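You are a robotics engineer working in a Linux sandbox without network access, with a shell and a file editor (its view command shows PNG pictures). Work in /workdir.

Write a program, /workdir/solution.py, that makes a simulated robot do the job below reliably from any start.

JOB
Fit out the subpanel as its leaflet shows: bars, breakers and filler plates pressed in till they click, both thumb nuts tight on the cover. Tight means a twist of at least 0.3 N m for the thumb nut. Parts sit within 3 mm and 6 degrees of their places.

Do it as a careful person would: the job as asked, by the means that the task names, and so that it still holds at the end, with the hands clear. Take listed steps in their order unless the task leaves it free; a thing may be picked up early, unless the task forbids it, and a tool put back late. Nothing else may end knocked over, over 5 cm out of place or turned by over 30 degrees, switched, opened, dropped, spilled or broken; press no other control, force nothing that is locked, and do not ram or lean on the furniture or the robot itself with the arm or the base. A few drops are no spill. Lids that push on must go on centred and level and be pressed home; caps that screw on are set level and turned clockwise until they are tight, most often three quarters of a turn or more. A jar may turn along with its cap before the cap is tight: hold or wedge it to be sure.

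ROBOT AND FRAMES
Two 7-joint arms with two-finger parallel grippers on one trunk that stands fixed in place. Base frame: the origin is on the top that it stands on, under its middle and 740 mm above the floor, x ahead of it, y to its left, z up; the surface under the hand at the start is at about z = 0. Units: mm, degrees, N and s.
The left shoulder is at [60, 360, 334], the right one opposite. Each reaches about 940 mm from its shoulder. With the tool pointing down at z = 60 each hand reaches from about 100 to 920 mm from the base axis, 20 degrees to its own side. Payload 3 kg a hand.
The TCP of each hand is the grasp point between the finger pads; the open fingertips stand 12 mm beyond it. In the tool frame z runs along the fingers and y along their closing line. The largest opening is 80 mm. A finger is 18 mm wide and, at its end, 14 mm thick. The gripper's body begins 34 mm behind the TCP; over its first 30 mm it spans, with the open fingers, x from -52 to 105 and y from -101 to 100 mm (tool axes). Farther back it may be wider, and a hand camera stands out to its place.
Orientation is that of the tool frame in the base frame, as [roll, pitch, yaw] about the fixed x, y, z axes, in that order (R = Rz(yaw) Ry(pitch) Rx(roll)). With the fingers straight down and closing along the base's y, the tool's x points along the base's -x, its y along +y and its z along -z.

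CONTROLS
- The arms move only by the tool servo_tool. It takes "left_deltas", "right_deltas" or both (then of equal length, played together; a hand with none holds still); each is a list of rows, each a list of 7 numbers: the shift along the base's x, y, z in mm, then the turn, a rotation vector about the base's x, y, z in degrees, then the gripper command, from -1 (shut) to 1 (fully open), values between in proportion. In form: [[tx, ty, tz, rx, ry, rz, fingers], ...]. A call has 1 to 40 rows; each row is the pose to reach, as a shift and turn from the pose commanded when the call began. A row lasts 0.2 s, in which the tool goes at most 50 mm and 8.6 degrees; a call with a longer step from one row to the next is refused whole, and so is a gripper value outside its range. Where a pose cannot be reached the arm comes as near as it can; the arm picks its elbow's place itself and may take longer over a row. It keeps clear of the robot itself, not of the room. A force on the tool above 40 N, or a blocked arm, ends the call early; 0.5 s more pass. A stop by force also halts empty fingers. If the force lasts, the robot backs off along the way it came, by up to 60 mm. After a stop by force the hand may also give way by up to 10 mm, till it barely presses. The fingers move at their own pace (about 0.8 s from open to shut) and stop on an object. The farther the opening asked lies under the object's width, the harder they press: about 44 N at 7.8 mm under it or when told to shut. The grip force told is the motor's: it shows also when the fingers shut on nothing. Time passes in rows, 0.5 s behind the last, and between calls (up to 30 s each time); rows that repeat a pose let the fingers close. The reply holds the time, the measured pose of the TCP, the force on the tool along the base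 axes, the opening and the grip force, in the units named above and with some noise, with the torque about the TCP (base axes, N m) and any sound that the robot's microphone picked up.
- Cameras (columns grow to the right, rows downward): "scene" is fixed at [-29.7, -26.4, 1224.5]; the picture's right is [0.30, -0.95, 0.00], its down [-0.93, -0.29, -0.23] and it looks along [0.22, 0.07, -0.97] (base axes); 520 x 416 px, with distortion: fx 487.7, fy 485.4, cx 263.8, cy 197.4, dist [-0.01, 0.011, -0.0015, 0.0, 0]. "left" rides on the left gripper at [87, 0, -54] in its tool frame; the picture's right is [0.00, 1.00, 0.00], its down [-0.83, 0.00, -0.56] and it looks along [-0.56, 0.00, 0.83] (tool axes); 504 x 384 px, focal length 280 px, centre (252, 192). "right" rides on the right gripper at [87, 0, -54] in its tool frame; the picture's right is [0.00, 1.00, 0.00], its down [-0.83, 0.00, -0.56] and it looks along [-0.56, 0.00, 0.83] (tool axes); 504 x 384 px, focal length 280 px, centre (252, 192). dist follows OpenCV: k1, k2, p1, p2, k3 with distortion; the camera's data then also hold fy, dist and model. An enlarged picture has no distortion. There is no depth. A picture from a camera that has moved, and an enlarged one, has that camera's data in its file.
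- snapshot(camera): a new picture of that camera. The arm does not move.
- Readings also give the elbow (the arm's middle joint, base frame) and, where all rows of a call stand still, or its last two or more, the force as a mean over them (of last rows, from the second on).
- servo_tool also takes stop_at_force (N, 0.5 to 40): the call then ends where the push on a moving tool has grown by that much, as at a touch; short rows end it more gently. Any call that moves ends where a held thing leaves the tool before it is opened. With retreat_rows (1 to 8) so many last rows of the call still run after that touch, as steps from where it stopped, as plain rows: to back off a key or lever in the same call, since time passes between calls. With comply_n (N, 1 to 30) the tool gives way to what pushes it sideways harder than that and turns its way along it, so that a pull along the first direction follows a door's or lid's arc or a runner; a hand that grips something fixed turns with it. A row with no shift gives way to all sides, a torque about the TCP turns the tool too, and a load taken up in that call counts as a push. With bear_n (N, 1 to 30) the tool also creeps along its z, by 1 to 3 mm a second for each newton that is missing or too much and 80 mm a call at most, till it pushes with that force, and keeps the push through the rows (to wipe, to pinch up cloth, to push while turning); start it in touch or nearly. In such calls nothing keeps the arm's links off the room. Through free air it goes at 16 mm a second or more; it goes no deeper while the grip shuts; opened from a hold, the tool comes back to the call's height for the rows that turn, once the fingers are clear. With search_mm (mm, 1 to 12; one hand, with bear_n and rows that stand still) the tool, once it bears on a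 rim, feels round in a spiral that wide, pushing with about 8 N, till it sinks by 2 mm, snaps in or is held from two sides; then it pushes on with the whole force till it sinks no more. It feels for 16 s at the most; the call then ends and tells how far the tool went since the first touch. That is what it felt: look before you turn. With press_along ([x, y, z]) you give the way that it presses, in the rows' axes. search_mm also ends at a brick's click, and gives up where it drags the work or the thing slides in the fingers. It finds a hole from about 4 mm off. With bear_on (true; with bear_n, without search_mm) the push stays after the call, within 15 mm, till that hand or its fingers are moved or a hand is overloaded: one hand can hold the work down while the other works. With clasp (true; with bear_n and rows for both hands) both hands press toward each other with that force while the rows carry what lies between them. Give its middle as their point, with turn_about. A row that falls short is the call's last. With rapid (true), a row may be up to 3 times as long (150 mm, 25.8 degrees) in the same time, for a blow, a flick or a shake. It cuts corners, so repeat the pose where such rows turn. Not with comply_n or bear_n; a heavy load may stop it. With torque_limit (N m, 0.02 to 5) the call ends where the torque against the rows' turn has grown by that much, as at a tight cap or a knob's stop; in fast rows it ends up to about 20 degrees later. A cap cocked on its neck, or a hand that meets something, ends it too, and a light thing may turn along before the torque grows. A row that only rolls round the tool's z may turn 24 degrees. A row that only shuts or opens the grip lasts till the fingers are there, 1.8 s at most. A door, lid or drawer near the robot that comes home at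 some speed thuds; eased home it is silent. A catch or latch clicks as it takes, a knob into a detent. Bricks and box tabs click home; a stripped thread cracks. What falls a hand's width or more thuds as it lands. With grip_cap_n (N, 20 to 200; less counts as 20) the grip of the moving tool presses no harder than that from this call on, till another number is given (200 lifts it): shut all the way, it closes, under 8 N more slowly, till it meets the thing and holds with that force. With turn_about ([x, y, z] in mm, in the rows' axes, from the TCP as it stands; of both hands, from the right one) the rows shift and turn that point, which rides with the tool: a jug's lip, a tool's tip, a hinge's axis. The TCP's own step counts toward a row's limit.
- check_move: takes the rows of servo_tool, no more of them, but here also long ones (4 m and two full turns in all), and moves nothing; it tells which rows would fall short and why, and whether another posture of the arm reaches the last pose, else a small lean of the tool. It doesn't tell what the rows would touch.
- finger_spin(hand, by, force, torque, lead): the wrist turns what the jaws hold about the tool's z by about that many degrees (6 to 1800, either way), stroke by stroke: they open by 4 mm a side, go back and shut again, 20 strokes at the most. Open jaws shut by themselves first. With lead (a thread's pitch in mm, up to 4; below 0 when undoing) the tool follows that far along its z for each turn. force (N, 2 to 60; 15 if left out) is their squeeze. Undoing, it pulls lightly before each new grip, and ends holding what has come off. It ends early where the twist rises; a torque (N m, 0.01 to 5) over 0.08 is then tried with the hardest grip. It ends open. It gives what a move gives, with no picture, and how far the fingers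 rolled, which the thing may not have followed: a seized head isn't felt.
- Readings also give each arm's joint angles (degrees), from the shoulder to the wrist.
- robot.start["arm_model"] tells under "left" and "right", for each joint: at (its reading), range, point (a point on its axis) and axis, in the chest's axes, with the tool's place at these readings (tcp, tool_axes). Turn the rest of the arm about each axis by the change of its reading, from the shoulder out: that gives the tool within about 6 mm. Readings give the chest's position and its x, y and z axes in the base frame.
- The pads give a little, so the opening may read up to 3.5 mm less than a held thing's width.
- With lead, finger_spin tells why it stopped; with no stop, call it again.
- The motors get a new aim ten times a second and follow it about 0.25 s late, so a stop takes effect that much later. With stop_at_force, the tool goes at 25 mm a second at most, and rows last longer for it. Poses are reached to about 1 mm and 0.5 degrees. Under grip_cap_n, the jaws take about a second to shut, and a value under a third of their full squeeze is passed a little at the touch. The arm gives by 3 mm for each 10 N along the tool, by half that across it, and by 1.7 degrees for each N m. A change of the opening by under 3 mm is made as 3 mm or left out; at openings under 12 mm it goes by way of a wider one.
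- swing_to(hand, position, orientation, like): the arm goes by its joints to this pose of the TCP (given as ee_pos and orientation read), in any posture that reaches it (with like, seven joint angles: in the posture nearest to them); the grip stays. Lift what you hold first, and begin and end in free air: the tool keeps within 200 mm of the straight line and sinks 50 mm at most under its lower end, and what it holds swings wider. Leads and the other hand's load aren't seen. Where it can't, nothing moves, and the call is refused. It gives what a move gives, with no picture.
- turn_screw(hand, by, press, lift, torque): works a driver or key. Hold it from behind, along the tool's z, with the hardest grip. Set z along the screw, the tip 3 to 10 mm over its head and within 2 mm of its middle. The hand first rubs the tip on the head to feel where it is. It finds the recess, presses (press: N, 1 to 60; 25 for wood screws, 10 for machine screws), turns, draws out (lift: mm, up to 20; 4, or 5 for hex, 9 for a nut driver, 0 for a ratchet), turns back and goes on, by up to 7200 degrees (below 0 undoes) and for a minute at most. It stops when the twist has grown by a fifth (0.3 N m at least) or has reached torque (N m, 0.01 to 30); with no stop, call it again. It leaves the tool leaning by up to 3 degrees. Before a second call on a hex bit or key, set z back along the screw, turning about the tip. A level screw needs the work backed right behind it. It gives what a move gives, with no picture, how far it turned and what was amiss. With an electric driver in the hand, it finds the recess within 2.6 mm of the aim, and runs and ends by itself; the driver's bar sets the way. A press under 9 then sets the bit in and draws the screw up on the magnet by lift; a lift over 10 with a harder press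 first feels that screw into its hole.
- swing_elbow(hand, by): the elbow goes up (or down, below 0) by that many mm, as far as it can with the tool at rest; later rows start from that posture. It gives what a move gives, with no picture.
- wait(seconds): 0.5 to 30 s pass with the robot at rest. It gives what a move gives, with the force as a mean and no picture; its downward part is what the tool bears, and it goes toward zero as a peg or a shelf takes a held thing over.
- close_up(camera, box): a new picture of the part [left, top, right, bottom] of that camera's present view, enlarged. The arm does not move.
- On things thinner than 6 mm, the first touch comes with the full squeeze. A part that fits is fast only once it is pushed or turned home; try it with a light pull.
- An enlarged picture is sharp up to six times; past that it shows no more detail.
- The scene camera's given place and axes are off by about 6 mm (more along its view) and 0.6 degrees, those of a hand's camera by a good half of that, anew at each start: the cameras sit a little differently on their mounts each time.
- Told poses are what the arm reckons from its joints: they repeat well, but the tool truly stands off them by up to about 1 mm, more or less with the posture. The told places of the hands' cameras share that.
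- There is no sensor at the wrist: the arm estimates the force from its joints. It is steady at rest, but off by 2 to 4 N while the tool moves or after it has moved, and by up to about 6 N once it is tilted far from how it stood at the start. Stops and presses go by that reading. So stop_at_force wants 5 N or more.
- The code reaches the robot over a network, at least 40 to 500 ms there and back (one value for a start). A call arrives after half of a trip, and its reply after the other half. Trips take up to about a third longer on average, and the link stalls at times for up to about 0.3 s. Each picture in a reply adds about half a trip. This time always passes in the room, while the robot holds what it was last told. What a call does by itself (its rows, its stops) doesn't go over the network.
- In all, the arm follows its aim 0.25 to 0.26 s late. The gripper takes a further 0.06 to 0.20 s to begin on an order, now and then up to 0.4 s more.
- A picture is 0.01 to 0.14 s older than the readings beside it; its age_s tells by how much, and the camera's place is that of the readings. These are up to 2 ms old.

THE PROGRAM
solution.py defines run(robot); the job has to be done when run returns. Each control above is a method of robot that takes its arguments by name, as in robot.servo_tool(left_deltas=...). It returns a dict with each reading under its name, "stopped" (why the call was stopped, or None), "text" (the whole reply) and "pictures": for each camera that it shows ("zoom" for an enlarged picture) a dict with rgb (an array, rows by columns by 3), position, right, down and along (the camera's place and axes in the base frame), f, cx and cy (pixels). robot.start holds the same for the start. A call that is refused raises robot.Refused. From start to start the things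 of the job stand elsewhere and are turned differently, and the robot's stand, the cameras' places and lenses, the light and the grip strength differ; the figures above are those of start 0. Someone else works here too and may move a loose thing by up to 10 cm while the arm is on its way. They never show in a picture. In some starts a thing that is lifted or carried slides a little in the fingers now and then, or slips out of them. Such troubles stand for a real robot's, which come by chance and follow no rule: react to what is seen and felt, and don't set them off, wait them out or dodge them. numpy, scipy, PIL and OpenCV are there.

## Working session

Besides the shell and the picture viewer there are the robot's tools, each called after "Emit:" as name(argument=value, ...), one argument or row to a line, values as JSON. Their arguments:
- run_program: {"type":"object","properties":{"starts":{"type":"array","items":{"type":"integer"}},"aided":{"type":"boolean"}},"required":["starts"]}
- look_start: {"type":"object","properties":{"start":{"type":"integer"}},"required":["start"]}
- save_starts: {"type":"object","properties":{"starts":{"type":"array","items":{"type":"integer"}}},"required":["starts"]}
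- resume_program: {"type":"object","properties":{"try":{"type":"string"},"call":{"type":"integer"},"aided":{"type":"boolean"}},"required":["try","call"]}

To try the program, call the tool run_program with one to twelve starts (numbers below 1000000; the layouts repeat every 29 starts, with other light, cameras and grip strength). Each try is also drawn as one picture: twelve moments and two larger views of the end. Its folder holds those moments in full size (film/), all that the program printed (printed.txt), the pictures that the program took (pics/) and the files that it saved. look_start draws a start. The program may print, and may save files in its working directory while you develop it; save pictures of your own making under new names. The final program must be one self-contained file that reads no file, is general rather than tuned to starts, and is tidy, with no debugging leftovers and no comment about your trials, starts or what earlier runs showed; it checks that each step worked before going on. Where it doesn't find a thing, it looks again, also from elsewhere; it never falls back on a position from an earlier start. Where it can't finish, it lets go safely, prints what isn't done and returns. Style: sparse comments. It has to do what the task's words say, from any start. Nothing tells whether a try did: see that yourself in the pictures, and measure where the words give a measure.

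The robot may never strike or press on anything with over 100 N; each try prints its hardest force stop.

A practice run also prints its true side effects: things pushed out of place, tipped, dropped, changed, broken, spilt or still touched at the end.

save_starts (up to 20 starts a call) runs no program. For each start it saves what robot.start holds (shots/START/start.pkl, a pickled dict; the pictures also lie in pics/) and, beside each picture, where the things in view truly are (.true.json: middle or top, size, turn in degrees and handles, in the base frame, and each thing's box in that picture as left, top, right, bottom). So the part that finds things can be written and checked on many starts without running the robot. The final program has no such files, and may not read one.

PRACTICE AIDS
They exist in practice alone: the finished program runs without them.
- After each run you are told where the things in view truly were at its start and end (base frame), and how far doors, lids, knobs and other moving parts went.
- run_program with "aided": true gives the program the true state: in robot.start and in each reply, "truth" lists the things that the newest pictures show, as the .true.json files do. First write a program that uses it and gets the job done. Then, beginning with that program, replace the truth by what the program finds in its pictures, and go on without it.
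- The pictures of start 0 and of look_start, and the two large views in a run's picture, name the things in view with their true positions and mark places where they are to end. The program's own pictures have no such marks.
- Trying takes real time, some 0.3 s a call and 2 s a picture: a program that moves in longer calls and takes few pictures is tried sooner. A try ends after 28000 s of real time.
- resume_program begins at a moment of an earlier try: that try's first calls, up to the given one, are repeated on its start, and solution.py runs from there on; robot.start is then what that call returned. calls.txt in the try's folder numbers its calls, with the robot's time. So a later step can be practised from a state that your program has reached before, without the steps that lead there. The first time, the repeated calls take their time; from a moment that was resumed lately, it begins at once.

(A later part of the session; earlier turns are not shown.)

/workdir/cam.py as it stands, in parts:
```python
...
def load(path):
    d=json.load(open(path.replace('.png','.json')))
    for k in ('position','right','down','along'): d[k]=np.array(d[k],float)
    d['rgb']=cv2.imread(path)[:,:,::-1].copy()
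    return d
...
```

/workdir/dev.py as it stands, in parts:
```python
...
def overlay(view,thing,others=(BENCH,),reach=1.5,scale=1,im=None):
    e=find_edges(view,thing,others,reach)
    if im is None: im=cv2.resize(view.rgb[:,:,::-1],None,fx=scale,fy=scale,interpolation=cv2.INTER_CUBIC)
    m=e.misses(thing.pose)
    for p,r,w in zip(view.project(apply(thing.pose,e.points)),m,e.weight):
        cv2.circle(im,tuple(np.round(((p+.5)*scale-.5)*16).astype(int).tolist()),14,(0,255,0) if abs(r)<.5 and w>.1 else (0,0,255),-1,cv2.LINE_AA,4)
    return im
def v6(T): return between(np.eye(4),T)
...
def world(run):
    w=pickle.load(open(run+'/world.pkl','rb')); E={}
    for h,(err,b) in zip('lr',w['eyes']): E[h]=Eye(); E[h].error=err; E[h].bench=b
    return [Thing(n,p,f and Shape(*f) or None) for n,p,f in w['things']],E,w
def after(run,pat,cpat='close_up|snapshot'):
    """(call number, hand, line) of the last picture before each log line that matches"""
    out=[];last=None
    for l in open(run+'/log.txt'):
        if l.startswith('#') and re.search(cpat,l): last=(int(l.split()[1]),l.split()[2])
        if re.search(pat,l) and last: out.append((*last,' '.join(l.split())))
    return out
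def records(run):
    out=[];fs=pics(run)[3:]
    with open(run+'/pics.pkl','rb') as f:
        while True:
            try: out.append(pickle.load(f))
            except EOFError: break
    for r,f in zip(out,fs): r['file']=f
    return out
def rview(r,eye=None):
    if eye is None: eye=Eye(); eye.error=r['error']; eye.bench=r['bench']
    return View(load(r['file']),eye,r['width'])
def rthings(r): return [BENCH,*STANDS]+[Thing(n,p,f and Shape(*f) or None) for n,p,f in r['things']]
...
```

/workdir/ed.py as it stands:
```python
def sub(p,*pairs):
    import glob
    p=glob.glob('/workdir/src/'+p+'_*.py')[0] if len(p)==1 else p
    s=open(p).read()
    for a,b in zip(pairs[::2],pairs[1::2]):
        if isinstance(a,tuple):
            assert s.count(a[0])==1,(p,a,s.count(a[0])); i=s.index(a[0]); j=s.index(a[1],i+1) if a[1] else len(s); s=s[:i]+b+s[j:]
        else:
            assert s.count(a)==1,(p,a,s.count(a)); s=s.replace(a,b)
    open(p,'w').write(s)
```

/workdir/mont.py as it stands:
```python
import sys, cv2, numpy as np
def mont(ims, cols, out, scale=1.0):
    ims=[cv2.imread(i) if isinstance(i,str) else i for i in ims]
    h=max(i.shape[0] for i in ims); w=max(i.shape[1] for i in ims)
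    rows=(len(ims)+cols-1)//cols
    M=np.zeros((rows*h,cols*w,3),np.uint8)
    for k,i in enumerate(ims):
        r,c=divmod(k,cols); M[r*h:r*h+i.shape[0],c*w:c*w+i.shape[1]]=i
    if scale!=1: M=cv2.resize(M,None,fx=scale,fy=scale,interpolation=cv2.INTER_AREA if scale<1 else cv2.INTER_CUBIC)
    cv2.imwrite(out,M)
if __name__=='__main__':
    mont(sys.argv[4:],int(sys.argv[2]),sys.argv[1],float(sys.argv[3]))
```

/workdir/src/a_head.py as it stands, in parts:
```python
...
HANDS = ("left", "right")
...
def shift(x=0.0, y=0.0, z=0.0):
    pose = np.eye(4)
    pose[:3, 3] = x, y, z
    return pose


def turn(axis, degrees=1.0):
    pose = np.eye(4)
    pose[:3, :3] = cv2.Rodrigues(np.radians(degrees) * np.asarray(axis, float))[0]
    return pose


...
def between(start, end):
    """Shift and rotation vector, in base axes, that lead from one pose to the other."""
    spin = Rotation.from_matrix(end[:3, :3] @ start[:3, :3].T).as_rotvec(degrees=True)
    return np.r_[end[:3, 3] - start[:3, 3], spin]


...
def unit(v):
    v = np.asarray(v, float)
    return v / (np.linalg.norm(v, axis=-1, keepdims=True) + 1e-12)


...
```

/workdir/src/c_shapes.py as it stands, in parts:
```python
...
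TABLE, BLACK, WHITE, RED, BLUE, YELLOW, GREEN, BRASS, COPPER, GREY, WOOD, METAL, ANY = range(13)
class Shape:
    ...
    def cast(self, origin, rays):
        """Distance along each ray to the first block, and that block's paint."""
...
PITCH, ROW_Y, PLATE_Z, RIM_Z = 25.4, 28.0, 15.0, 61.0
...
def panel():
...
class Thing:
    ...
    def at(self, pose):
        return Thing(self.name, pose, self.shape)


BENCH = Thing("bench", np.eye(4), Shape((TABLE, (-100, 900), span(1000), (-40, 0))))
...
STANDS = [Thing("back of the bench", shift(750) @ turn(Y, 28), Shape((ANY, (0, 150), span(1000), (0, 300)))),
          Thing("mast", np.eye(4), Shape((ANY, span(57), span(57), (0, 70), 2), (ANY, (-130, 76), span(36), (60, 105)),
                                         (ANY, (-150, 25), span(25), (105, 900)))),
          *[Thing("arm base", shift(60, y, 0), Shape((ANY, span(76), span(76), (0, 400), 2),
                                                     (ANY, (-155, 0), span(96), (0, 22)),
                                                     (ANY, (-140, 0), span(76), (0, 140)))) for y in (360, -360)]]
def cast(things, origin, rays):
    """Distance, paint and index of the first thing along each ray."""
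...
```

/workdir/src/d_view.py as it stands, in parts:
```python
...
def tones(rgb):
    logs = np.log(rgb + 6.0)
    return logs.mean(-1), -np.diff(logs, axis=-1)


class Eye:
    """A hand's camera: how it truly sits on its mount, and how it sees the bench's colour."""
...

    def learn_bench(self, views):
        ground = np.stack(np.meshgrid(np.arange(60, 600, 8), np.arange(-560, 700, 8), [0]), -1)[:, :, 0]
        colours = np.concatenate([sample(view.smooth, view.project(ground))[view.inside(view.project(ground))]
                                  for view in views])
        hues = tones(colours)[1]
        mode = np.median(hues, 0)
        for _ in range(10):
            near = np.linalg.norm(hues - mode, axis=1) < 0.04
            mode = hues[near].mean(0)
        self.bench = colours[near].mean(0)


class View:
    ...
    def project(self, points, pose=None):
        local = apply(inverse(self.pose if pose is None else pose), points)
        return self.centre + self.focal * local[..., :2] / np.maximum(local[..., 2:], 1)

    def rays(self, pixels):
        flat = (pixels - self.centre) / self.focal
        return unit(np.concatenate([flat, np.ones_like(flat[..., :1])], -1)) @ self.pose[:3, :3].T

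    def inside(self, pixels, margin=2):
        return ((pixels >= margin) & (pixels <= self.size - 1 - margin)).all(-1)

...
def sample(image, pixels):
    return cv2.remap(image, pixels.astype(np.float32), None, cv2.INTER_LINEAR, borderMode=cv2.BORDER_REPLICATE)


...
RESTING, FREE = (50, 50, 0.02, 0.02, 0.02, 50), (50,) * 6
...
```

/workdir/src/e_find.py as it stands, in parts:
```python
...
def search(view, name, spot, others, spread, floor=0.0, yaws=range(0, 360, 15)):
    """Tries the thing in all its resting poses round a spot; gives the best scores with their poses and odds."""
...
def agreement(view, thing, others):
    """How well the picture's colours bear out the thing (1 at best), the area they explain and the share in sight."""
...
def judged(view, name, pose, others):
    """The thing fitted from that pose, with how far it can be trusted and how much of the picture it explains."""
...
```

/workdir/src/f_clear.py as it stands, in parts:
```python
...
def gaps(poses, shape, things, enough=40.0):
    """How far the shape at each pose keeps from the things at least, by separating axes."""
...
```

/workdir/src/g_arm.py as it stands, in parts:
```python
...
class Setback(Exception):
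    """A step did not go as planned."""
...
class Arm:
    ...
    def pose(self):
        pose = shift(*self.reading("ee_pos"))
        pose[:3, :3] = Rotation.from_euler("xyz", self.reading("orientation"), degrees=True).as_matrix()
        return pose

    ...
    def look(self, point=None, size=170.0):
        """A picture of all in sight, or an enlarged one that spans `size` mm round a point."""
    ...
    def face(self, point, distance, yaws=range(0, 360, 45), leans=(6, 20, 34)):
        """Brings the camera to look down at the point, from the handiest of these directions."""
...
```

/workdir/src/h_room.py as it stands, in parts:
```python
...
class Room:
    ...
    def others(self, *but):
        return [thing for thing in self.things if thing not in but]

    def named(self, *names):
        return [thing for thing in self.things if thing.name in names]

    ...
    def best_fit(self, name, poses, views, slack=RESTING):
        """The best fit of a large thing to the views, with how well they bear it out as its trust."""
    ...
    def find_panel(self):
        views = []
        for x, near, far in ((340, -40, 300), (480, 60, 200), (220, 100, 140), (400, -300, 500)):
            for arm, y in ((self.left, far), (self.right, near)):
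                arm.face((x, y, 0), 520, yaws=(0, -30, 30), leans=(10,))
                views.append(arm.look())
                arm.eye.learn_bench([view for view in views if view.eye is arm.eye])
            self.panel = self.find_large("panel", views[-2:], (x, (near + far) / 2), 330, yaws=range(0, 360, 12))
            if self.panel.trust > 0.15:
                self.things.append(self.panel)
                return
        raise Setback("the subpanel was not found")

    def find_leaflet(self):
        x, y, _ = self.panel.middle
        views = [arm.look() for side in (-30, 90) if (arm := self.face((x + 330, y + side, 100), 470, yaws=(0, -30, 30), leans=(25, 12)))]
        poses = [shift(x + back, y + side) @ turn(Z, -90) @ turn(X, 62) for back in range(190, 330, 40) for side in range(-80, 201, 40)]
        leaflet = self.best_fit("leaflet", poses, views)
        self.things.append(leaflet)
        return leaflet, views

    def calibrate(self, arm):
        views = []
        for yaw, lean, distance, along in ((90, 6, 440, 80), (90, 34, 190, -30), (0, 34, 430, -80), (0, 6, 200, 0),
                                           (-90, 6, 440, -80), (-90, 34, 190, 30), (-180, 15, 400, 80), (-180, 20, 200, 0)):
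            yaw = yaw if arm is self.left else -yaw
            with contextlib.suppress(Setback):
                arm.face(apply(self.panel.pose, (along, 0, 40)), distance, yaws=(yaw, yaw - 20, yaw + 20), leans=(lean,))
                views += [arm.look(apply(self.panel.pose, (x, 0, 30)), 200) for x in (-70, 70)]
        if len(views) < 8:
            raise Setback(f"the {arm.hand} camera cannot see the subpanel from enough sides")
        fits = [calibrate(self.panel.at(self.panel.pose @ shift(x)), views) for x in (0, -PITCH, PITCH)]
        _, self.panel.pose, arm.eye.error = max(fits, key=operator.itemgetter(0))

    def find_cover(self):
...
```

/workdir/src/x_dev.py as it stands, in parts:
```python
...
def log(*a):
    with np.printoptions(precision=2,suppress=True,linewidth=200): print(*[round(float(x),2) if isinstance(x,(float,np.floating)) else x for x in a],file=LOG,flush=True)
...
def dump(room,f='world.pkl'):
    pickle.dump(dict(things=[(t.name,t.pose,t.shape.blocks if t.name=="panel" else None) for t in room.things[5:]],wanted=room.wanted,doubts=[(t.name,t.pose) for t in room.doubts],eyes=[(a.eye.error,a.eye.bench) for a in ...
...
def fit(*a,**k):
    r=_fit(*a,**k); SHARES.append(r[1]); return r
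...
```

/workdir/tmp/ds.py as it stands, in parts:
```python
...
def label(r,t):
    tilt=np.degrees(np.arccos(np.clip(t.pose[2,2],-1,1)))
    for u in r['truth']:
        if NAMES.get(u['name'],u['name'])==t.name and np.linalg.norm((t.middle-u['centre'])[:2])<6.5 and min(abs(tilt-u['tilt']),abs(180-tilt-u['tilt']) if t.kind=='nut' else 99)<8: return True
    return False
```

View /workdir/tmp/a.png

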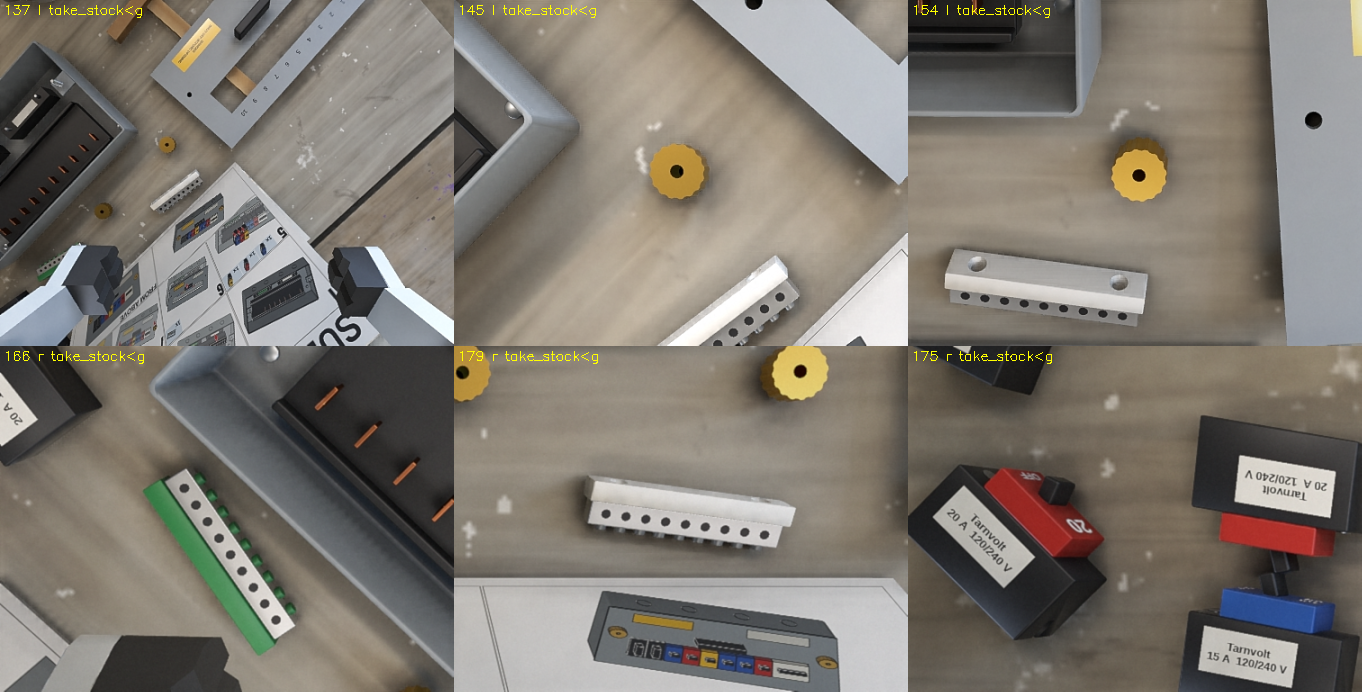

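```bash
cd /workdir && export OMP_NUM_THREADS=1; cat > tmp/l1.py <<'E'
import sys; sys.path.insert(0,'/workdir')
from dev import *
for run in sorted(glob.glob('runs/026*')+glob.glob('runs/024*')):
    T,E,w=world(run); tr={k[0]:v for k,v in w['truth'].items() if k!='last'}
    o=[run[5:]]
    for t in T:
        if t.name=='leaflet': o+=['leaf',t.pose[:3,3].round(),round(np.degrees(np.arctan2(t.pose[1,0],t.pose[0,0]))),'true',tr.get('leaflet',{}).get('centre'),tr.get('leaflet',{}).get('yaw')]
        if t.name=='rest': o+=['rest',(t.middle-tr['rest']['centre']).round() if 'rest' in tr else None]
    o+=[l.split()[-1] for l in open(run+'/log.txt') if 'best_fit' in l and 'leaflet' in l]
    print(*o)
for s in range(29):
    for f in glob.glob(f'shots/{s}/pics/*.true.json'):
        j=json.load(open(f)); j=j if isinstance(j,list) else j.get('things',j)
        L=[t for t in j if 'leaflet' in t['name']]
        if L: print(s,L[0]['centre'][:2],L[0]['yaw'],end=' | '); break
E
python3 tmp/l1.py
```

```text
024_start0 leaf [556. 277.   0.] -91 true [652.0, 275.0, 133.0] -91.0 rest [ 1. -1. -0.] 0.42
024_start13 leaf [575. 142.  -0.] -90 true [670.0, 31.0, 133.0] -90.0 rest [ 0. -1. -0.] 0.28
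024_start4 leaf [567.  40.   0.] -90 true [664.0, 40.0, 133.0] -90.0 rest [-0.  0. -0.] 0.42
024_start5 leaf [562. 291.   0.] -90 true [659.0, 289.0, 133.0] -90.0 rest [-1. -1. -0.] 0.39
026_start100 leaf [573.  31.   0.] -90 true [670.0, 31.0, 133.0] -90.0 rest [-0. -1. -0.] 0.39
026_start105 leaf [566. 129.   0.] -90 true [663.0, 130.0, 133.0] -90.0 rest [ 1.  0. -0.] 0.35
026_start106 leaf [519. 140.   0.] -89 true [614.0, 140.0, 133.0] -90.0 0.27
026_start88 leaf [574. 221.   0.] -90 true [670.0, 220.0, 133.0] -90.0 rest [ 0. -1. -0.] 0.41
026_start89 leaf [574. 108.   0.] -90 true [671.0, 108.0, 133.0] -90.0 rest [-1.  1. -0.] 0.36
026_start90 leaf [522. 306.   0.] -89 true [618.0, 307.0, 133.0] -89.0 rest [ 0. -1. -0.] 0.44
026_start92 leaf [562. 289.   0.] -90 true [659.0, 289.0, 133.0] -90.0 rest [-0.  0. -0.] 0.43
026_start93 leaf [567. 240.   0.] -90 true [664.0, 240.0, 133.0] -90.0 rest [-1. -2. -0.] 0.41
026_start94 leaf [569. 261.   0.] -88 true [666.0, 263.0, 133.0] -88.0 rest [-0.  0. -0.] 0.42
026_start95 leaf [566. 136.   0.] -92 true [662.0, 131.0, 133.0] -92.0 rest [ 0. -2. -0.] 0.37
026_start96 leaf [576. 193.   0.] -90 true [673.0, 193.0, 133.0] -90.0 rest [-0. -1. -0.] 0.27
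026_start97 leaf [559.  67.   0.] -84 true [653.0, 77.0, 133.0] -84.0 rest [-1.  2. -0.] 0.48
0 [652.0, 275.0] -91.0 | 1 [670.0, 220.0] -90.0 | 2 [671.0, 108.0] -90.0 | 3 [618.0, 307.0] -89.0 | 4 [664.0, 40.0] -90.0 | 5 [659.0, 289.0] -90.0 | 6 [664.0, 240.0] -90.0 | 7 [666.0, 263.0] -88.0 | 8 [662.0, 132.0] -92.0 | 9 [673.0, 193.0] -90.0 | 10 [653.0, 77.0] -84.0 | 11 [668.0, 249.0] -90.0 | 12 [654.0, 256.0] -90.0 | 13 [670.0, 31.0] -90.0 | 14 [664.0, 140.0] -90.0 | 15 [661.0, 329.0] -89.0 | 16 [664.0, 240.0] -90.0 | 17 [664.0, 40.0] -90.0 | 18 [663.0, 130.0] -90.0 | 19 [614.0, 140.0] -90.0 | 20 [664.0, 240.0] -90.0 | 21 [667.0, 315.0] -91.0 | 22 [671.0, 252.0] -91.0 | 23 [665.0, 216.0] -91.0 | 24 [664.0, 240.0] -90.0 | 25 [673.0, 240.0] -89.0 | 26 [665.0, 233.0] -90.0 | 27 [664.0, 240.0] -90.0 | 28 [664.0, 240.0] -90.0 | 
```

```bash
cd /workdir && export OMP_NUM_THREADS=1; cat > tmp/l2.py <<'E'
import sys; sys.path.insert(0,'/workdir')
from dev import *
for run in sorted(glob.glob('runs/026*')+glob.glob('runs/024*')):
    T,E,w=world(run); print(run[5:],*[(e.bench.round(),tones(e.bench)[1].round(3).tolist()) for e in E.values()])
E
python3 tmp/l2.py | sed 's/array//g'
```

```text
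024_start0 (([130., 124., 114.], dtype=float32), [0.03999999910593033, 0.0860000029206276]) (([106., 103.,  94.], dtype=float32), [0.03099999949336052, 0.09099999815225601])
024_start13 (([115., 111., 100.], dtype=float32), [0.02800000086426735, 0.09799999743700027]) (([129., 119., 105.], dtype=float32), [0.07400000095367432, 0.11800000071525574])
024_start4 (([126., 120., 104.], dtype=float32), [0.04399999976158142, 0.14100000262260437]) (([142., 136., 119.], dtype=float32), [0.039000000804662704, 0.125])
024_start5 (([113., 104.,  88.], dtype=float32), [0.0729999989271164, 0.15700000524520874]) (([101.,  93.,  78.], dtype=float32), [0.08399999886751175, 0.16500000655651093])
026_start100 (([132., 125., 113.], dtype=float32), [0.05700000002980232, 0.08900000154972076]) (([121., 111.,  95.], dtype=float32), [0.08100000023841858, 0.1550000011920929])
026_start105 (([138., 130., 117.], dtype=float32), [0.06199999898672104, 0.0949999988079071]) (([119., 112., 102.], dtype=float32), [0.057999998331069946, 0.09099999815225601])
026_start106 (([103., 100.,  96.], dtype=float32), [0.026000000536441803, 0.03400000184774399]) (([106.,  97.,  83.], dtype=float32), [0.08100000023841858, 0.14399999380111694])
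026_start88 (([118., 110.,  98.], dtype=float32), [0.0729999989271164, 0.10700000077486038]) (([131., 123., 112.], dtype=float32), [0.06300000101327896, 0.09000000357627869])
026_start89 (([141., 132., 117.], dtype=float32), [0.06300000101327896, 0.11299999803304672]) (([121., 116., 105.], dtype=float32), [0.03799999877810478, 0.10000000149011612])
026_start90 (([132., 134., 129.], dtype=float32), [-0.013000000268220901, 0.03400000184774399]) (([138., 142., 139.], dtype=float32), [-0.029999999329447746, 0.026000000536441803])
026_start92 (([146., 138., 123.], dtype=float32), [0.05900000035762787, 0.10899999737739563]) (([151., 134., 116.], dtype=float32), [0.10899999737739563, 0.1379999965429306])
026_start93 (([125., 118., 110.], dtype=float32), [0.05400000140070915, 0.06599999964237213]) (([109., 106., 103.], dtype=float32), [0.03099999949336052, 0.029999999329447746])
026_start94 (([137., 128., 117.], dtype=float32), [0.06499999761581421, 0.08100000023841858]) (([121., 121., 112.], dtype=float32), [-0.004000000189989805, 0.07699999958276749])
026_start95 (([124., 119., 111.], dtype=float32), [0.039000000804662704, 0.06300000101327896]) (([135., 129., 117.], dtype=float32), [0.04699999839067459, 0.09000000357627869])
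026_start96 (([132., 122., 108.], dtype=float32), [0.07400000095367432, 0.11400000005960464]) (([123., 115., 102.], dtype=float32), [0.05900000035762787, 0.11500000208616257])
026_start97 (([158., 148., 133.], dtype=float32), [0.06400000303983688, 0.09799999743700027]) (([145., 137., 124.], dtype=float32), [0.050999999046325684, 0.10100000351667404])
```

```bash
cd /workdir
export OMP_NUM_THREADS=1; cat tmp/ds.py | head -30; cat > tmp/b1.py <<'E'
import sys; sys.path.insert(0,'/workdir')
from dev import *
def mode(c):
    h=tones(c)[1]; m=np.median(h,0)
    for _ in range(10):
        near=np.linalg.norm(h-m,axis=1)<.04; m=h[near].mean(0)
    return c[near].mean(0),near.mean()
for run in sorted(glob.glob('runs/026*')+glob.glob('runs/024*')+glob.glob('runs/017*')):
    R=records(run); T,E,w=world(run); T=[BENCH,*STANDS,*T]; o=[run[5:]]
    for h in ('left','right'):
        H=[]
        for r in [r for r in R if r['hand']==h and 'take_stock' in r['who']][:24]:
            v=rview(r)
            if v.focal<300: continue
            px=np.stack(np.meshgrid(np.arange(5,v.size[0],12),np.arange(5,v.size[1],12)),-1).astype(float)
            p=cast([v.fingers,*T],v.pose[:3,3],v.rays(px).reshape(-1,3))[1]; c=sample(v.smooth,px).reshape(-1,3)[p==TABLE]
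            if len(c)>400: c=mode(c)[0]; H.append(np.r_[tones(c)[0]-tones(E[h[0]].bench)[0],tones(c)[1]-tones(E[h[0]].bench)[1]])
        o+=[h[0],(100*np.median(H,0)).round().astype(int),(100*np.std(H,0)).round().astype(int)] if H else []
    print(*o)
E
python3 tmp/b1.py
```

```text
import sys; sys.path.insert(0,'/workdir')
from dev import *
def dataset(pat='runs/017*'):
    """zoom/hover records with spot and kind"""
    out=[]
    for run in sorted(glob.glob('/workdir/'+pat)):
        R={r['n']:r for r in records(run)}
        for n,h,l in after(run,'^(ZOOM|HOVER)'):
            r=R[n]; r['spot']=np.array([float(x) for x in re.findall(r'-?\d+\.?\d*',l[l.index('['):])]); r['kind']=l.split()[0]; r['run']=run
            out.append(r)
    return out
def fixed(r): return [t for t in rthings(r) if t.name not in STOCK]
def label(r,t):
    tilt=np.degrees(np.arccos(np.clip(t.pose[2,2],-1,1)))
    for u in r['truth']:
        if NAMES.get(u['name'],u['name'])==t.name and np.linalg.norm((t.middle-u['centre'])[:2])<6.5 and min(abs(tilt-u['tilt']),abs(180-tilt-u['tilt']) if t.kind=='nut' else 99)<8: return True
    return False
017_start10
017_start12
017_start13
017_start17
017_start19
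017_start2
017_start3
017_start5
017_start6
017_start7
017_start8
017_start9
024_start0 l [7 0 0] [10  0  1] r [18  1  1] [13  1  1]
024_start13 l [7 0 1] [10  0  1] r [-4  1  1] [13  1  2]
024_start4 l [19 -2 -3] [6 0 1] r [ 1  0 -1] [10  1  2]
024_start5 l [25  0  0] [4 0 1] r [17  0  0] [8 1 2]
026_start100 l [-5  0  0] [6 0 0] r [-2  1  1] [12  1  0]
026_start105 l [14  0  0] [6 2 3] r [4 3 4] [11  2  3]
026_start106 l [29  4  7] [13  3  5] r [19 -1 -1] [10  1  2]
026_start88 l [11  0 -1] [12  1  1] r [0 0 0] [12  1  2]
026_start89 l [17  0  0] [4 0 1] r [11  1  1] [7 1 1]
026_start90 l [ 2  0 -1] [7 0 0] r [-1  1  1] [9 0 1]
026_start92 l [ 8  0 -1] [14  0  0] r [-4  0  0] [9 1 1]
026_start93 l [15  0  0] [15  0  1] r [15  0  0] [9 1 1]
026_start94 l [15  0  0] [14  2  3] r [6 0 0] [15  2  3]
026_start95 l [19 -1 -2] [9 1 2] r [-1  0  0] [8 0 1]
026_start96 l [17  0  0] [8 0 1] r [21  0  0] [9 1 1]
026_start97 l [25 -2 -3] [10  1  1] r [0 0 1] [11  0  1]
```

```bash
cd /workdir && export OMP_NUM_THREADS=1; cat > tmp/c2.py <<'E'
import sys; sys.path.insert(0,'/workdir')
from dev import *
run='runs/'+sys.argv[1]; R=records(run)
for h in sys.argv[2:]:
    rs=[r for r in R if r['hand']==h and 'calibrate' in r['who']]
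    eye=Eye(); eye.bench=rs[0]['bench']; V=[rview(r,eye) for r in rs]; P=[t for t in rthings(R[-1]) if t.name=='panel'][0]; P=Thing('panel',P.pose)
    print(h,len(V))
    for d in ((0,0),(0,4),(0,8),(0,12),(0,-4),(0,-8),(0,-12),(8,0),(-8,0),(12,6)):
        s,p,e=calibrate(P.at(P.pose@shift(*d)),V); print(d,round(s,2),between(P.pose,p)[[0,1,5]],v6(e))
E
python3 tmp/c2.py 026_start93 right
```

```text
right 12
(0, 0) 0.87 [0.57 1.79 0.1 ] [ 0.7  -7.82  1.88 -0.1   0.02 -0.49]
(0, 4) 0.87 [0.57 1.79 0.1 ] [ 0.7  -7.82  1.91 -0.1   0.02 -0.49]
(0, 8) 0.37 [ 9.36 -1.38 -0.35] [-15.36   1.23   2.86   0.3    2.74   0.3 ]
(0, 12) 0.39 [ 9.56 -2.22  1.81] [-18.65  -0.23   3.71  -0.14   3.47  -1.77]
(0, -4) 0.87 [0.59 1.79 0.1 ] [ 0.71 -7.78  1.85 -0.09  0.02 -0.49]
(0, -8) 0.87 [0.59 1.79 0.1 ] [ 0.72 -7.78  1.88 -0.09  0.02 -0.49]
(0, -12) 0.34 [-7.26  6.57 -2.57] [-8.74 -6.26  2.77 -1.5   1.32  2.5 ]
(8, 0) 0.86 [0.6  1.75 0.04] [ 0.77 -8.18  1.95 -0.15  0.01 -0.42]
(-8, 0) 0.87 [0.57 1.79 0.1 ] [ 0.7  -7.83  1.91 -0.1   0.02 -0.5 ]
(12, 6) 0.39 [  7.62 -13.4   -6.28] [-0.13 -6.73  4.11 -1.74 -0.66  5.9 ]
```

```bash
cd /workdir && export OMP_NUM_THREADS=1; python3 - <<'E'
from ed import sub
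sub('h',"""        fits = [calibrate(self.panel.at(self.panel.pose @ shift(x)), views) for x in (0, -PITCH, PITCH)]
        _, self.panel.pose, arm.eye.error = max(fits, key=operator.itemgetter(0))
""","""        arm.eye.learn_bench(views, self.things)
        rough, fits = self.panel.pose, []
        for y in (0, -10, 10, -20, 20):
            fits += [calibrate(self.panel.at(rough @ shift(x, y)), views) for x in (0, -PITCH, PITCH)]
            share, self.panel.pose, arm.eye.error = max(fits, key=operator.itemgetter(0))
            if share > 0.7:
                break
        if share < 0.5:
            raise Setback(f"the {arm.hand} camera does not recognise the subpanel")
""","arm.eye.learn_bench([view for view in views if view.eye is arm.eye])","arm.eye.learn_bench([view for view in views if view.eye is arm.eye], self.things)")
sub('d',("    def learn_bench","        hues = tones"),"""    def learn_bench(self, views, things):
        ground, colours = np.stack(np.meshgrid(np.arange(100, 540, 8), np.arange(-400, 400, 8), [0]), -1)[:, :, 0], []
        for view in views:
            origin, pixels = view.pose[:3, 3], view.project(ground)
            bare = cast([view.fingers, *things], origin, unit(ground - origin).reshape(-1, 3))[1] == TABLE
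            colours.append(sample(view.smooth, pixels)[view.inside(pixels) & bare.reshape(ground.shape[:2])])
        colours = np.concatenate(colours)
""")
E
cat > tmp/l3.py <<'E'
import sys; sys.path.insert(0,'/workdir')
from dev import *
B={}
for run in sorted(glob.glob('runs/026*')+glob.glob('runs/024*')):
    R=records(run); T=[t for t in rthings(R[-1]) if t.name in('bench','panel','leaflet','mast','arm base')]; o=[run[5:]]; EY={}
    for h in HANDS:
        eye=Eye(); rs=[r for r in R if r['hand']==h and 'calibrate' in r['who']]; old=rs[0]['bench']
        eye.learn_bench([rview(r,eye) for r in R if r['hand']==h and 'find_panel' in r['who']],[BENCH,*STANDS]); first=eye.bench
        V=[rview(r,eye) for r in rs]; eye.learn_bench(V,T); B[run,h]=eye.bench
        s=calibrate(Thing('panel',[t for t in T if t.name=='panel'][0].pose),V)[0]
        o+=[h[0],(100*(tones(first)[1]-tones(old)[1])).round().astype(int),(100*np.r_[tones(eye.bench)[0]-tones(old)[0],tones(eye.bench)[1]-tones(old)[1]]).round().astype(int),round(s,2)]
    print(*o)
pickle.dump(B,open('tmp/bench.pkl','wb'))
E
python3 tmp/l3.py; python3 - <<'E'
import sys; sys.path.insert(0,'/workdir')
from dev import *
ims=[]
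for run in ('runs/024_start13','runs/026_start96'):
    R=records(run); L=[t for t in rthings(R[-1]) if t.name=='leaflet'][0]
    ims.append(np.hstack([overlay(rview(r),L,rthings(r),reach=4) for r in R if 'find_leaflet' in r['who'] or 'listcomp' in r['who'] and r['n']<20]))
cv2.imwrite('tmp/a.png',np.vstack(ims))
E
```

```text
024_start0 l [0 1] [4 0 0] 0.86 r [0 0] [23  0 -1] 0.84
024_start13 l [ -7 -11] [6 0 0] 0.82 r [0 0] [ 7  0 -1] 0.83
024_start4 l [0 1] [10  0  0] 0.84 r [0 0] [14  0 -1] 0.81
024_start5 l [ 0 -1] [21 -1 -1] 0.61 r [0 0] [23  0  0] 0.67
026_start100 l [ -8 -12] [-4  1  1] 0.85 r [0 0] [7 0 0] 0.85
026_start105 l [2 3] [2 2 3] 0.88 r [2 2] [15  1  2] 0.83
026_start106 l [6 9] [18  7 12] 0.7 r [0 0] [18  0 -1] 0.76
026_start88 l [0 0] [20  0 -1] 0.77 r [0 0] [ 9  0 -1] 0.79
026_start89 l [1 1] [4 1 1] 0.84 r [0 0] [14  0 -1] 0.86
026_start90 l [0 0] [11  0  0] 0.88 r [0 0] [17  0 -1] 0.84
026_start92 l [0 0] [6 0 0] 0.83 r [0 0] [ 9  0 -1] 0.79
026_start93 l [0 0] [14  0  0] 0.87 r [0 0] [13  0 -1] 0.87
026_start94 l [1 3] [3 1 1] 0.81 r [0 1] [23 -1 -3] 0.8
026_start95 l [0 0] [12  0  0] 0.82 r [0 0] [13  0 -1] 0.78
026_start96 l [0 0] [21  0 -1] 0.81 r [0 0] [25  0 -2] 0.83
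026_start97 l [1 1] [1 1 1] 0.83 r [0 0] [ 6  0 -1] 0.77
```

View /workdir/tmp/a.png

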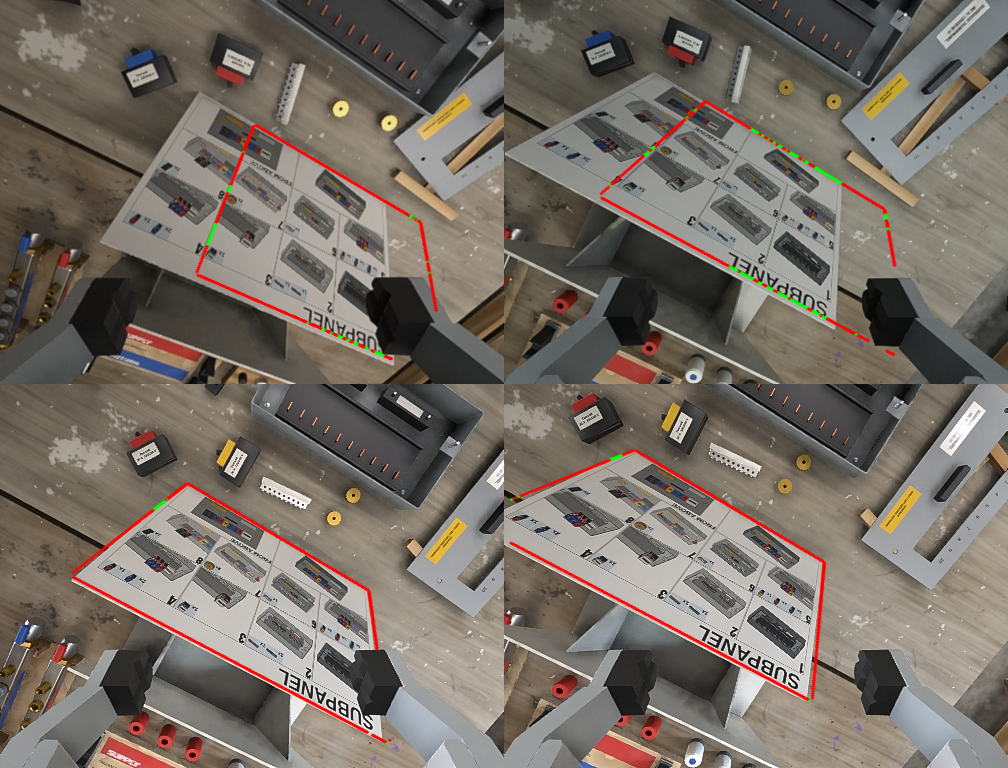

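```bash
cd /workdir && export OMP_NUM_THREADS=1; python3 - <<'E'
from ed import sub
sub('d',"        mode = np.median(hues, 0)\n","        mode = np.quantile(hues, 0.8, 0)  # the bench is the warmest wide surface\n")
E
cat > tmp/l4.py <<'E'
import sys; sys.path.insert(0,'/workdir')
from dev import *
from multiprocessing import Pool
def one(run):
    R=records(run); W,E,w=world(run); P=Thing('panel',[t for t in W if t.name=='panel'][0].pose); o=[run[5:]]; T=[BENCH,*STANDS,P]
    if not any('find_panel' in r['who'] for r in R): return None
    B=pickle.load(open('tmp/bench.pkl','rb'))
    for h in HANDS:
        eye=Eye(); eye.learn_bench([rview(r,eye) for r in R if r['hand']==h and 'find_panel' in r['who']],[BENCH,*STANDS])
        E[h[0]].bench=B[run,h]; o+=[(100*(tones(eye.bench)[1]-tones(B[run,h])[1])).round().astype(int)]
    V=[rview(r,E[r['hand'][0]]) for r in R if 'find_leaflet' in r['who'] or 'listcomp' in r['who'] and r['n']<20]
    x,y,_=P.middle; F=[]
    for back in range(190,330,40):
        for side in range(-80,201,40):
            t=Thing('leaflet',shift(x+back,y+side)@turn(Z,-90)@turn(X,62)); t.pose,s=fit(t,V,T,RESTING,(20,14,10,6,4,3)); a=max(agreement(v,t,T)[0] for v in V); F.append((s*a,s,a,t.pose[:2,3]))
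    F.sort(key=lambda f:-f[0]); b=F[0]; c=[f for f in F if np.linalg.norm(f[3]-b[3])>15][0]
    return ' '.join(map(str,o+[np.round(b[:3],2),b[3].round(),np.round(c[:3],2),(c[3]-b[3]).round()]))
with Pool(2) as p:
    for l in p.imap(one,sorted(glob.glob('runs/026*')+glob.glob('runs/024*'))): print(l)
E
python3 tmp/l4.py
```

```text
024_start0 [0 1] [0 1] [0.46 0.56 0.82] [556. 277.] [0.3  0.36 0.82] [  2. 110.]
024_start13 [0 0] [0 1] [0.5  0.59 0.84] [574.  32.] [0.35 0.44 0.79] [  1. 110.]
024_start4 [0 1] [0 1] [0.48 0.59 0.82] [567.  40.] [0.26 0.34 0.77] [  -0. -113.]
024_start5 [0 0] [0 0] [0.46 0.55 0.84] [562. 291.] [0.32 0.39 0.81] [  -1. -212.]
026_start100 [0 0] [0 0] [0.44 0.52 0.84] [573.  31.] [0.28 0.37 0.75] [  1. 110.]
026_start105 [1 1] [1 2] [0.35 0.47 0.76] [566. 129.] [0.26 0.36 0.72] [ -1. 175.]
026_start106 [-1 -2] [0 1] [0.16 0.27 0.59] [459.  28.] [0.14 0.48 0.28] [ 60. 112.]
026_start88 [1 1] [0 1] [0.39 0.48 0.82] [574. 221.] [0.26 0.34 0.76] [  0. 110.]
026_start89 [0 0] [0 1] [0.41 0.49 0.83] [574. 108.] [0.3  0.36 0.84] [ -1. 174.]
026_start90 [0 0] [0 1] [0.44 0.54 0.82] [522. 306.] [0.33 0.39 0.84] [  10. -208.]
026_start92 [0 1] [0 1] [0.44 0.54 0.82] [562. 290.] [0.29 0.36 0.81] [ -0. 110.]
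026_start93 [0 0] [0 1] [0.42 0.49 0.87] [567. 240.] [0.28 0.39 0.73] [  2. 174.]
026_start94 [2 3] [2 3] [0.38 0.5  0.76] [569. 261.] [0.23 0.28 0.84] [ -3. 135.]
026_start95 [0 1] [0 1] [0.53 0.63 0.83] [566. 136.] [0.24 0.3  0.78] [ -11. -212.]
026_start96 [1 1] [0 1] [0.37 0.47 0.78] [576. 193.] [0.25 0.32 0.78] [  0. 110.]
026_start97 [0 1] [0 1] [0.47 0.54 0.86] [559.  68.] [0.25 0.32 0.77] [-11. 110.]
```

```bash
cd /workdir && export OMP_NUM_THREADS=1; cat > tmp/b2.py <<'E'
import sys; sys.path.insert(0,'/workdir')
from dev import *
from multiprocessing import Pool
def one(run):
    R=records(run); W,E,w=world(run); T=[BENCH,*STANDS,*W]; o=[run[9:]]
    for h in HANDS:
        C={TABLE:[],GREY:[],WHITE:[]}
        for r in [r for r in R if r['hand']==h and 'calibrate' in r['who']]:
            v=rview(r,E[h[0]])
            px=np.stack(np.meshgrid(np.arange(5,v.size[0],8),np.arange(5,v.size[1],8)),-1).astype(float)
            p=cast([v.fingers,*T],v.pose[:3,3],v.rays(px).reshape(-1,3))[1]; c=sample(v.smooth,px).reshape(-1,3)
            for k in C:
                if (p==k).sum()>100: C[k].append(tones(c[p==k])[1])
        g=np.median(np.concatenate(C[GREY]),0); i=lambda a:','.join(map(str,(100*np.array(a)).round().astype(int)))
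        o+=['|',h[0],'G',i(g),'sd',i(np.std([np.median(c,0) for c in C[GREY]],0)),'W',i(np.median(np.concatenate(C[WHITE]),0)-g) if C[WHITE] else '-','T',*[i(q-g) for q in np.quantile(np.concatenate(C[TABLE]),(.2,.5,.8),0)]]
    return ' '.join(o)
with Pool(2) as p:
    for l in p.imap(one,sorted(glob.glob('runs/026*')+glob.glob('runs/024*'))): print(l)
E
python3 tmp/b2.py
```

```text
start0 | l G -5,-4 sd 1,1 W - T 8,11 9,13 10,14 | r G -6,-4 sd 1,1 W - T 8,11 9,12 10,14
start13 | l G -6,-3 sd 1,0 W 6,6 T 8,11 9,12 10,14 | r G -1,-1 sd 0,0 W - T 7,11 9,12 10,14
start4 | l G -4,1 sd 1,1 W 3,3 T 7,11 9,13 10,14 | r G -5,-1 sd 1,1 W - T 7,11 8,13 9,14
start5 | l G -2,2 sd 1,0 W - T 6,9 8,13 9,14 | r G 0,3 sd 1,1 W - T 7,11 8,13 9,14
start100 | l G -2,-3 sd 1,1 W 4,4 T 8,12 9,13 10,14 | r G -1,2 sd 1,1 W - T 8,12 9,13 10,14
start105 | l G -1,-1 sd 2,2 W - T 7,10 8,13 11,16 | r G -1,-2 sd 2,2 W - T 7,10 8,12 11,16
start106 | l G -1,1 sd 1,1 W - T 7,9 9,13 10,15 | r G -2,0 sd 1,1 W - T 7,9 9,13 10,15
start88 | l G -2,-2 sd 1,0 W - T 8,11 8,12 9,13 | r G -3,-4 sd 1,0 W 4,5 T 8,11 8,12 9,13
start89 | l G -2,-1 sd 1,1 W 4,4 T 8,11 9,13 10,14 | r G -5,-3 sd 1,1 W 4,5 T 8,11 9,13 10,14
start90 | l G -10,-9 sd 1,1 W 7,7 T 8,11 9,12 10,13 | r G -12,-10 sd 1,1 W 8,8 T 8,11 9,12 10,13
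start92 | l G -3,-2 sd 1,0 W - T 8,11 8,12 10,14 | r G 3,1 sd 0,0 W - T 7,11 8,12 9,13
start93 | l G -3,-6 sd 1,1 W 5,6 T 8,11 8,12 9,13 | r G -6,-10 sd 1,1 W 4,6 T 4,7 8,12 9,13
start94 | l G 0,-2 sd 2,2 W - T 6,9 8,11 11,14 | r G -9,-6 sd 2,2 W - T 6,9 8,11 11,14
start95 | l G -5,-7 sd 1,0 W 3,4 T 8,11 9,13 10,14 | r G -4,-4 sd 1,0 W - T 8,11 9,13 10,14
start96 | l G -1,-2 sd 0,0 W 3,4 T 7,11 8,12 9,14 | r G -3,-2 sd 0,0 W - T 7,11 8,12 9,13
start97 | l G -2,-2 sd 1,0 W 4,5 T 8,11 9,12 10,13 | r G -4,-3 sd 1,0 W - T 8,11 9,12 10,13
```

```bash
cd /workdir
export OMP_NUM_THREADS=1; python3 - <<'E'
from ed import sub
sub('d',("        hues = tones(colours)[1]","\n\nclass View"),"""        warmth = tones(colours)[1].sum(1)
        self.bench = colours[np.abs(warmth - np.quantile(warmth, rank)) < 0.03].mean(0)
""","""    def learn_bench(self, views, things):
""","""    def learn_bench(self, views, things, rank=0.5):
        \"\"\"Takes the colour of this rank in warmth, among all that no known thing hides.\"\"\"
""")
sub('h',"if view.eye is arm.eye], self.things)","if view.eye is arm.eye], self.things, 0.8)",
("    def find_leaflet","    def calibrate"),"""    def find_leaflet(self, views):
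        x, y, _ = self.panel.middle
        poses = [shift(x + back, y + side) @ turn(Z, -90) @ turn(X, 62) for back in range(190, 330, 40) for side in range(-80, 201, 40)]
        self.things[:] = self.others(*self.named("leaflet"))
        self.things.append(self.best_fit("leaflet", poses, views))

""",("        leaflet, views = self.find_leaflet()","        self.find_cover()\n        for spot"),"""        views = [arm.look() for side in (-30, 90)
                 if (arm := self.face(self.panel.middle + (330, side, 60), 470, yaws=(0, -30, 30), leans=(25, 12)))]
        self.find_leaflet(views)
        for arm in self.arms[::-1]:
            self.calibrate(arm)
        self.find_leaflet(views)
""")
E
sed -i 's/,\[BENCH,\*STANDS\])/,[BENCH,*STANDS],.8)/' tmp/l3.py tmp/l4.py; sed -i 's/s=calibrate(Thing.*/s=0/' tmp/l3.py; python3 tmp/l3.py | grep -E "start(13|100|106|94|105) "
cat > tmp/k1.py <<'E'
import sys; sys.path.insert(0,'/workdir'); sys.path.insert(0,'/workdir/tmp')
from ds import *
from multiprocessing import Pool
B=pickle.load(open('tmp/bench.pkl','rb'))
def one(run):
    R={r['n']:r for r in records(run)}; out=[]; cnt=collections.Counter()
    for n,h,l in after(run,'^   locate'):
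        r=R.get(n)
        if r is None or (run.endswith('93') and h=='r'): continue
        names=eval(re.search(r"\['.*?'\]",l)[0]); spot=np.array([float(x) for x in re.findall(r'-?\d+\.?\d*',l.split("']")[1].split('->')[0])])
        key=(tuple(names),'None' in l,r['who'][:9]); cnt[key]+=1
        if cnt[key]>(7 if 'white bar' in names else 3): continue
        r['bench']=B[run,r['hand']]; v=rview(r); r['run']=run; r['spot']=spot; r['names']=names
        T=[t for t in rthings(r) if not(t.name in names and np.linalg.norm((t.middle-spot)[:2])<12)]; C=[]
        for name in names:
            found=search(v,name,spot,T,45)
            for score,pose,odds in found[:3]:
                if score>max(50,.6*found[0][0]):
                    t,_=judged(v,name,pose,T); C.append((name,t.pose,fit(t,[v],T,reaches=(1,))[1],odds,label(r,t),gaps(t.pose[None],t.shape,T)[0]>-7))
        out.append((r,C))
    return out
with Pool(2) as p: D=sum(p.map(one,sorted(glob.glob('runs/026*')+glob.glob('runs/024*')),1),[])
pickle.dump(D,open('tmp/cands2.pkl','wb')); print(len(D),sum(len(c) for r,c in D))
E
nohup python3 tmp/k1.py > tmp/k1.out 2>&1 &
```

```text
024_start13 l [0 1] [10 -1 -1] 0 r [0 1] [11 -1 -1] 0
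026_start100 l [1 2] [-2  0  1] 0 r [0 1] [8 0 0] 0
026_start105 l [4 5] [3 1 2] 0 r [4 5] [15  1  1] 0
026_start106 l [ 7 11] [15  5  8] 0 r [1 1] [10 -1 -3] 0
026_start94 l [4 6] [4 1 2] 0 r [2 3] [24 -1 -2] 0
```

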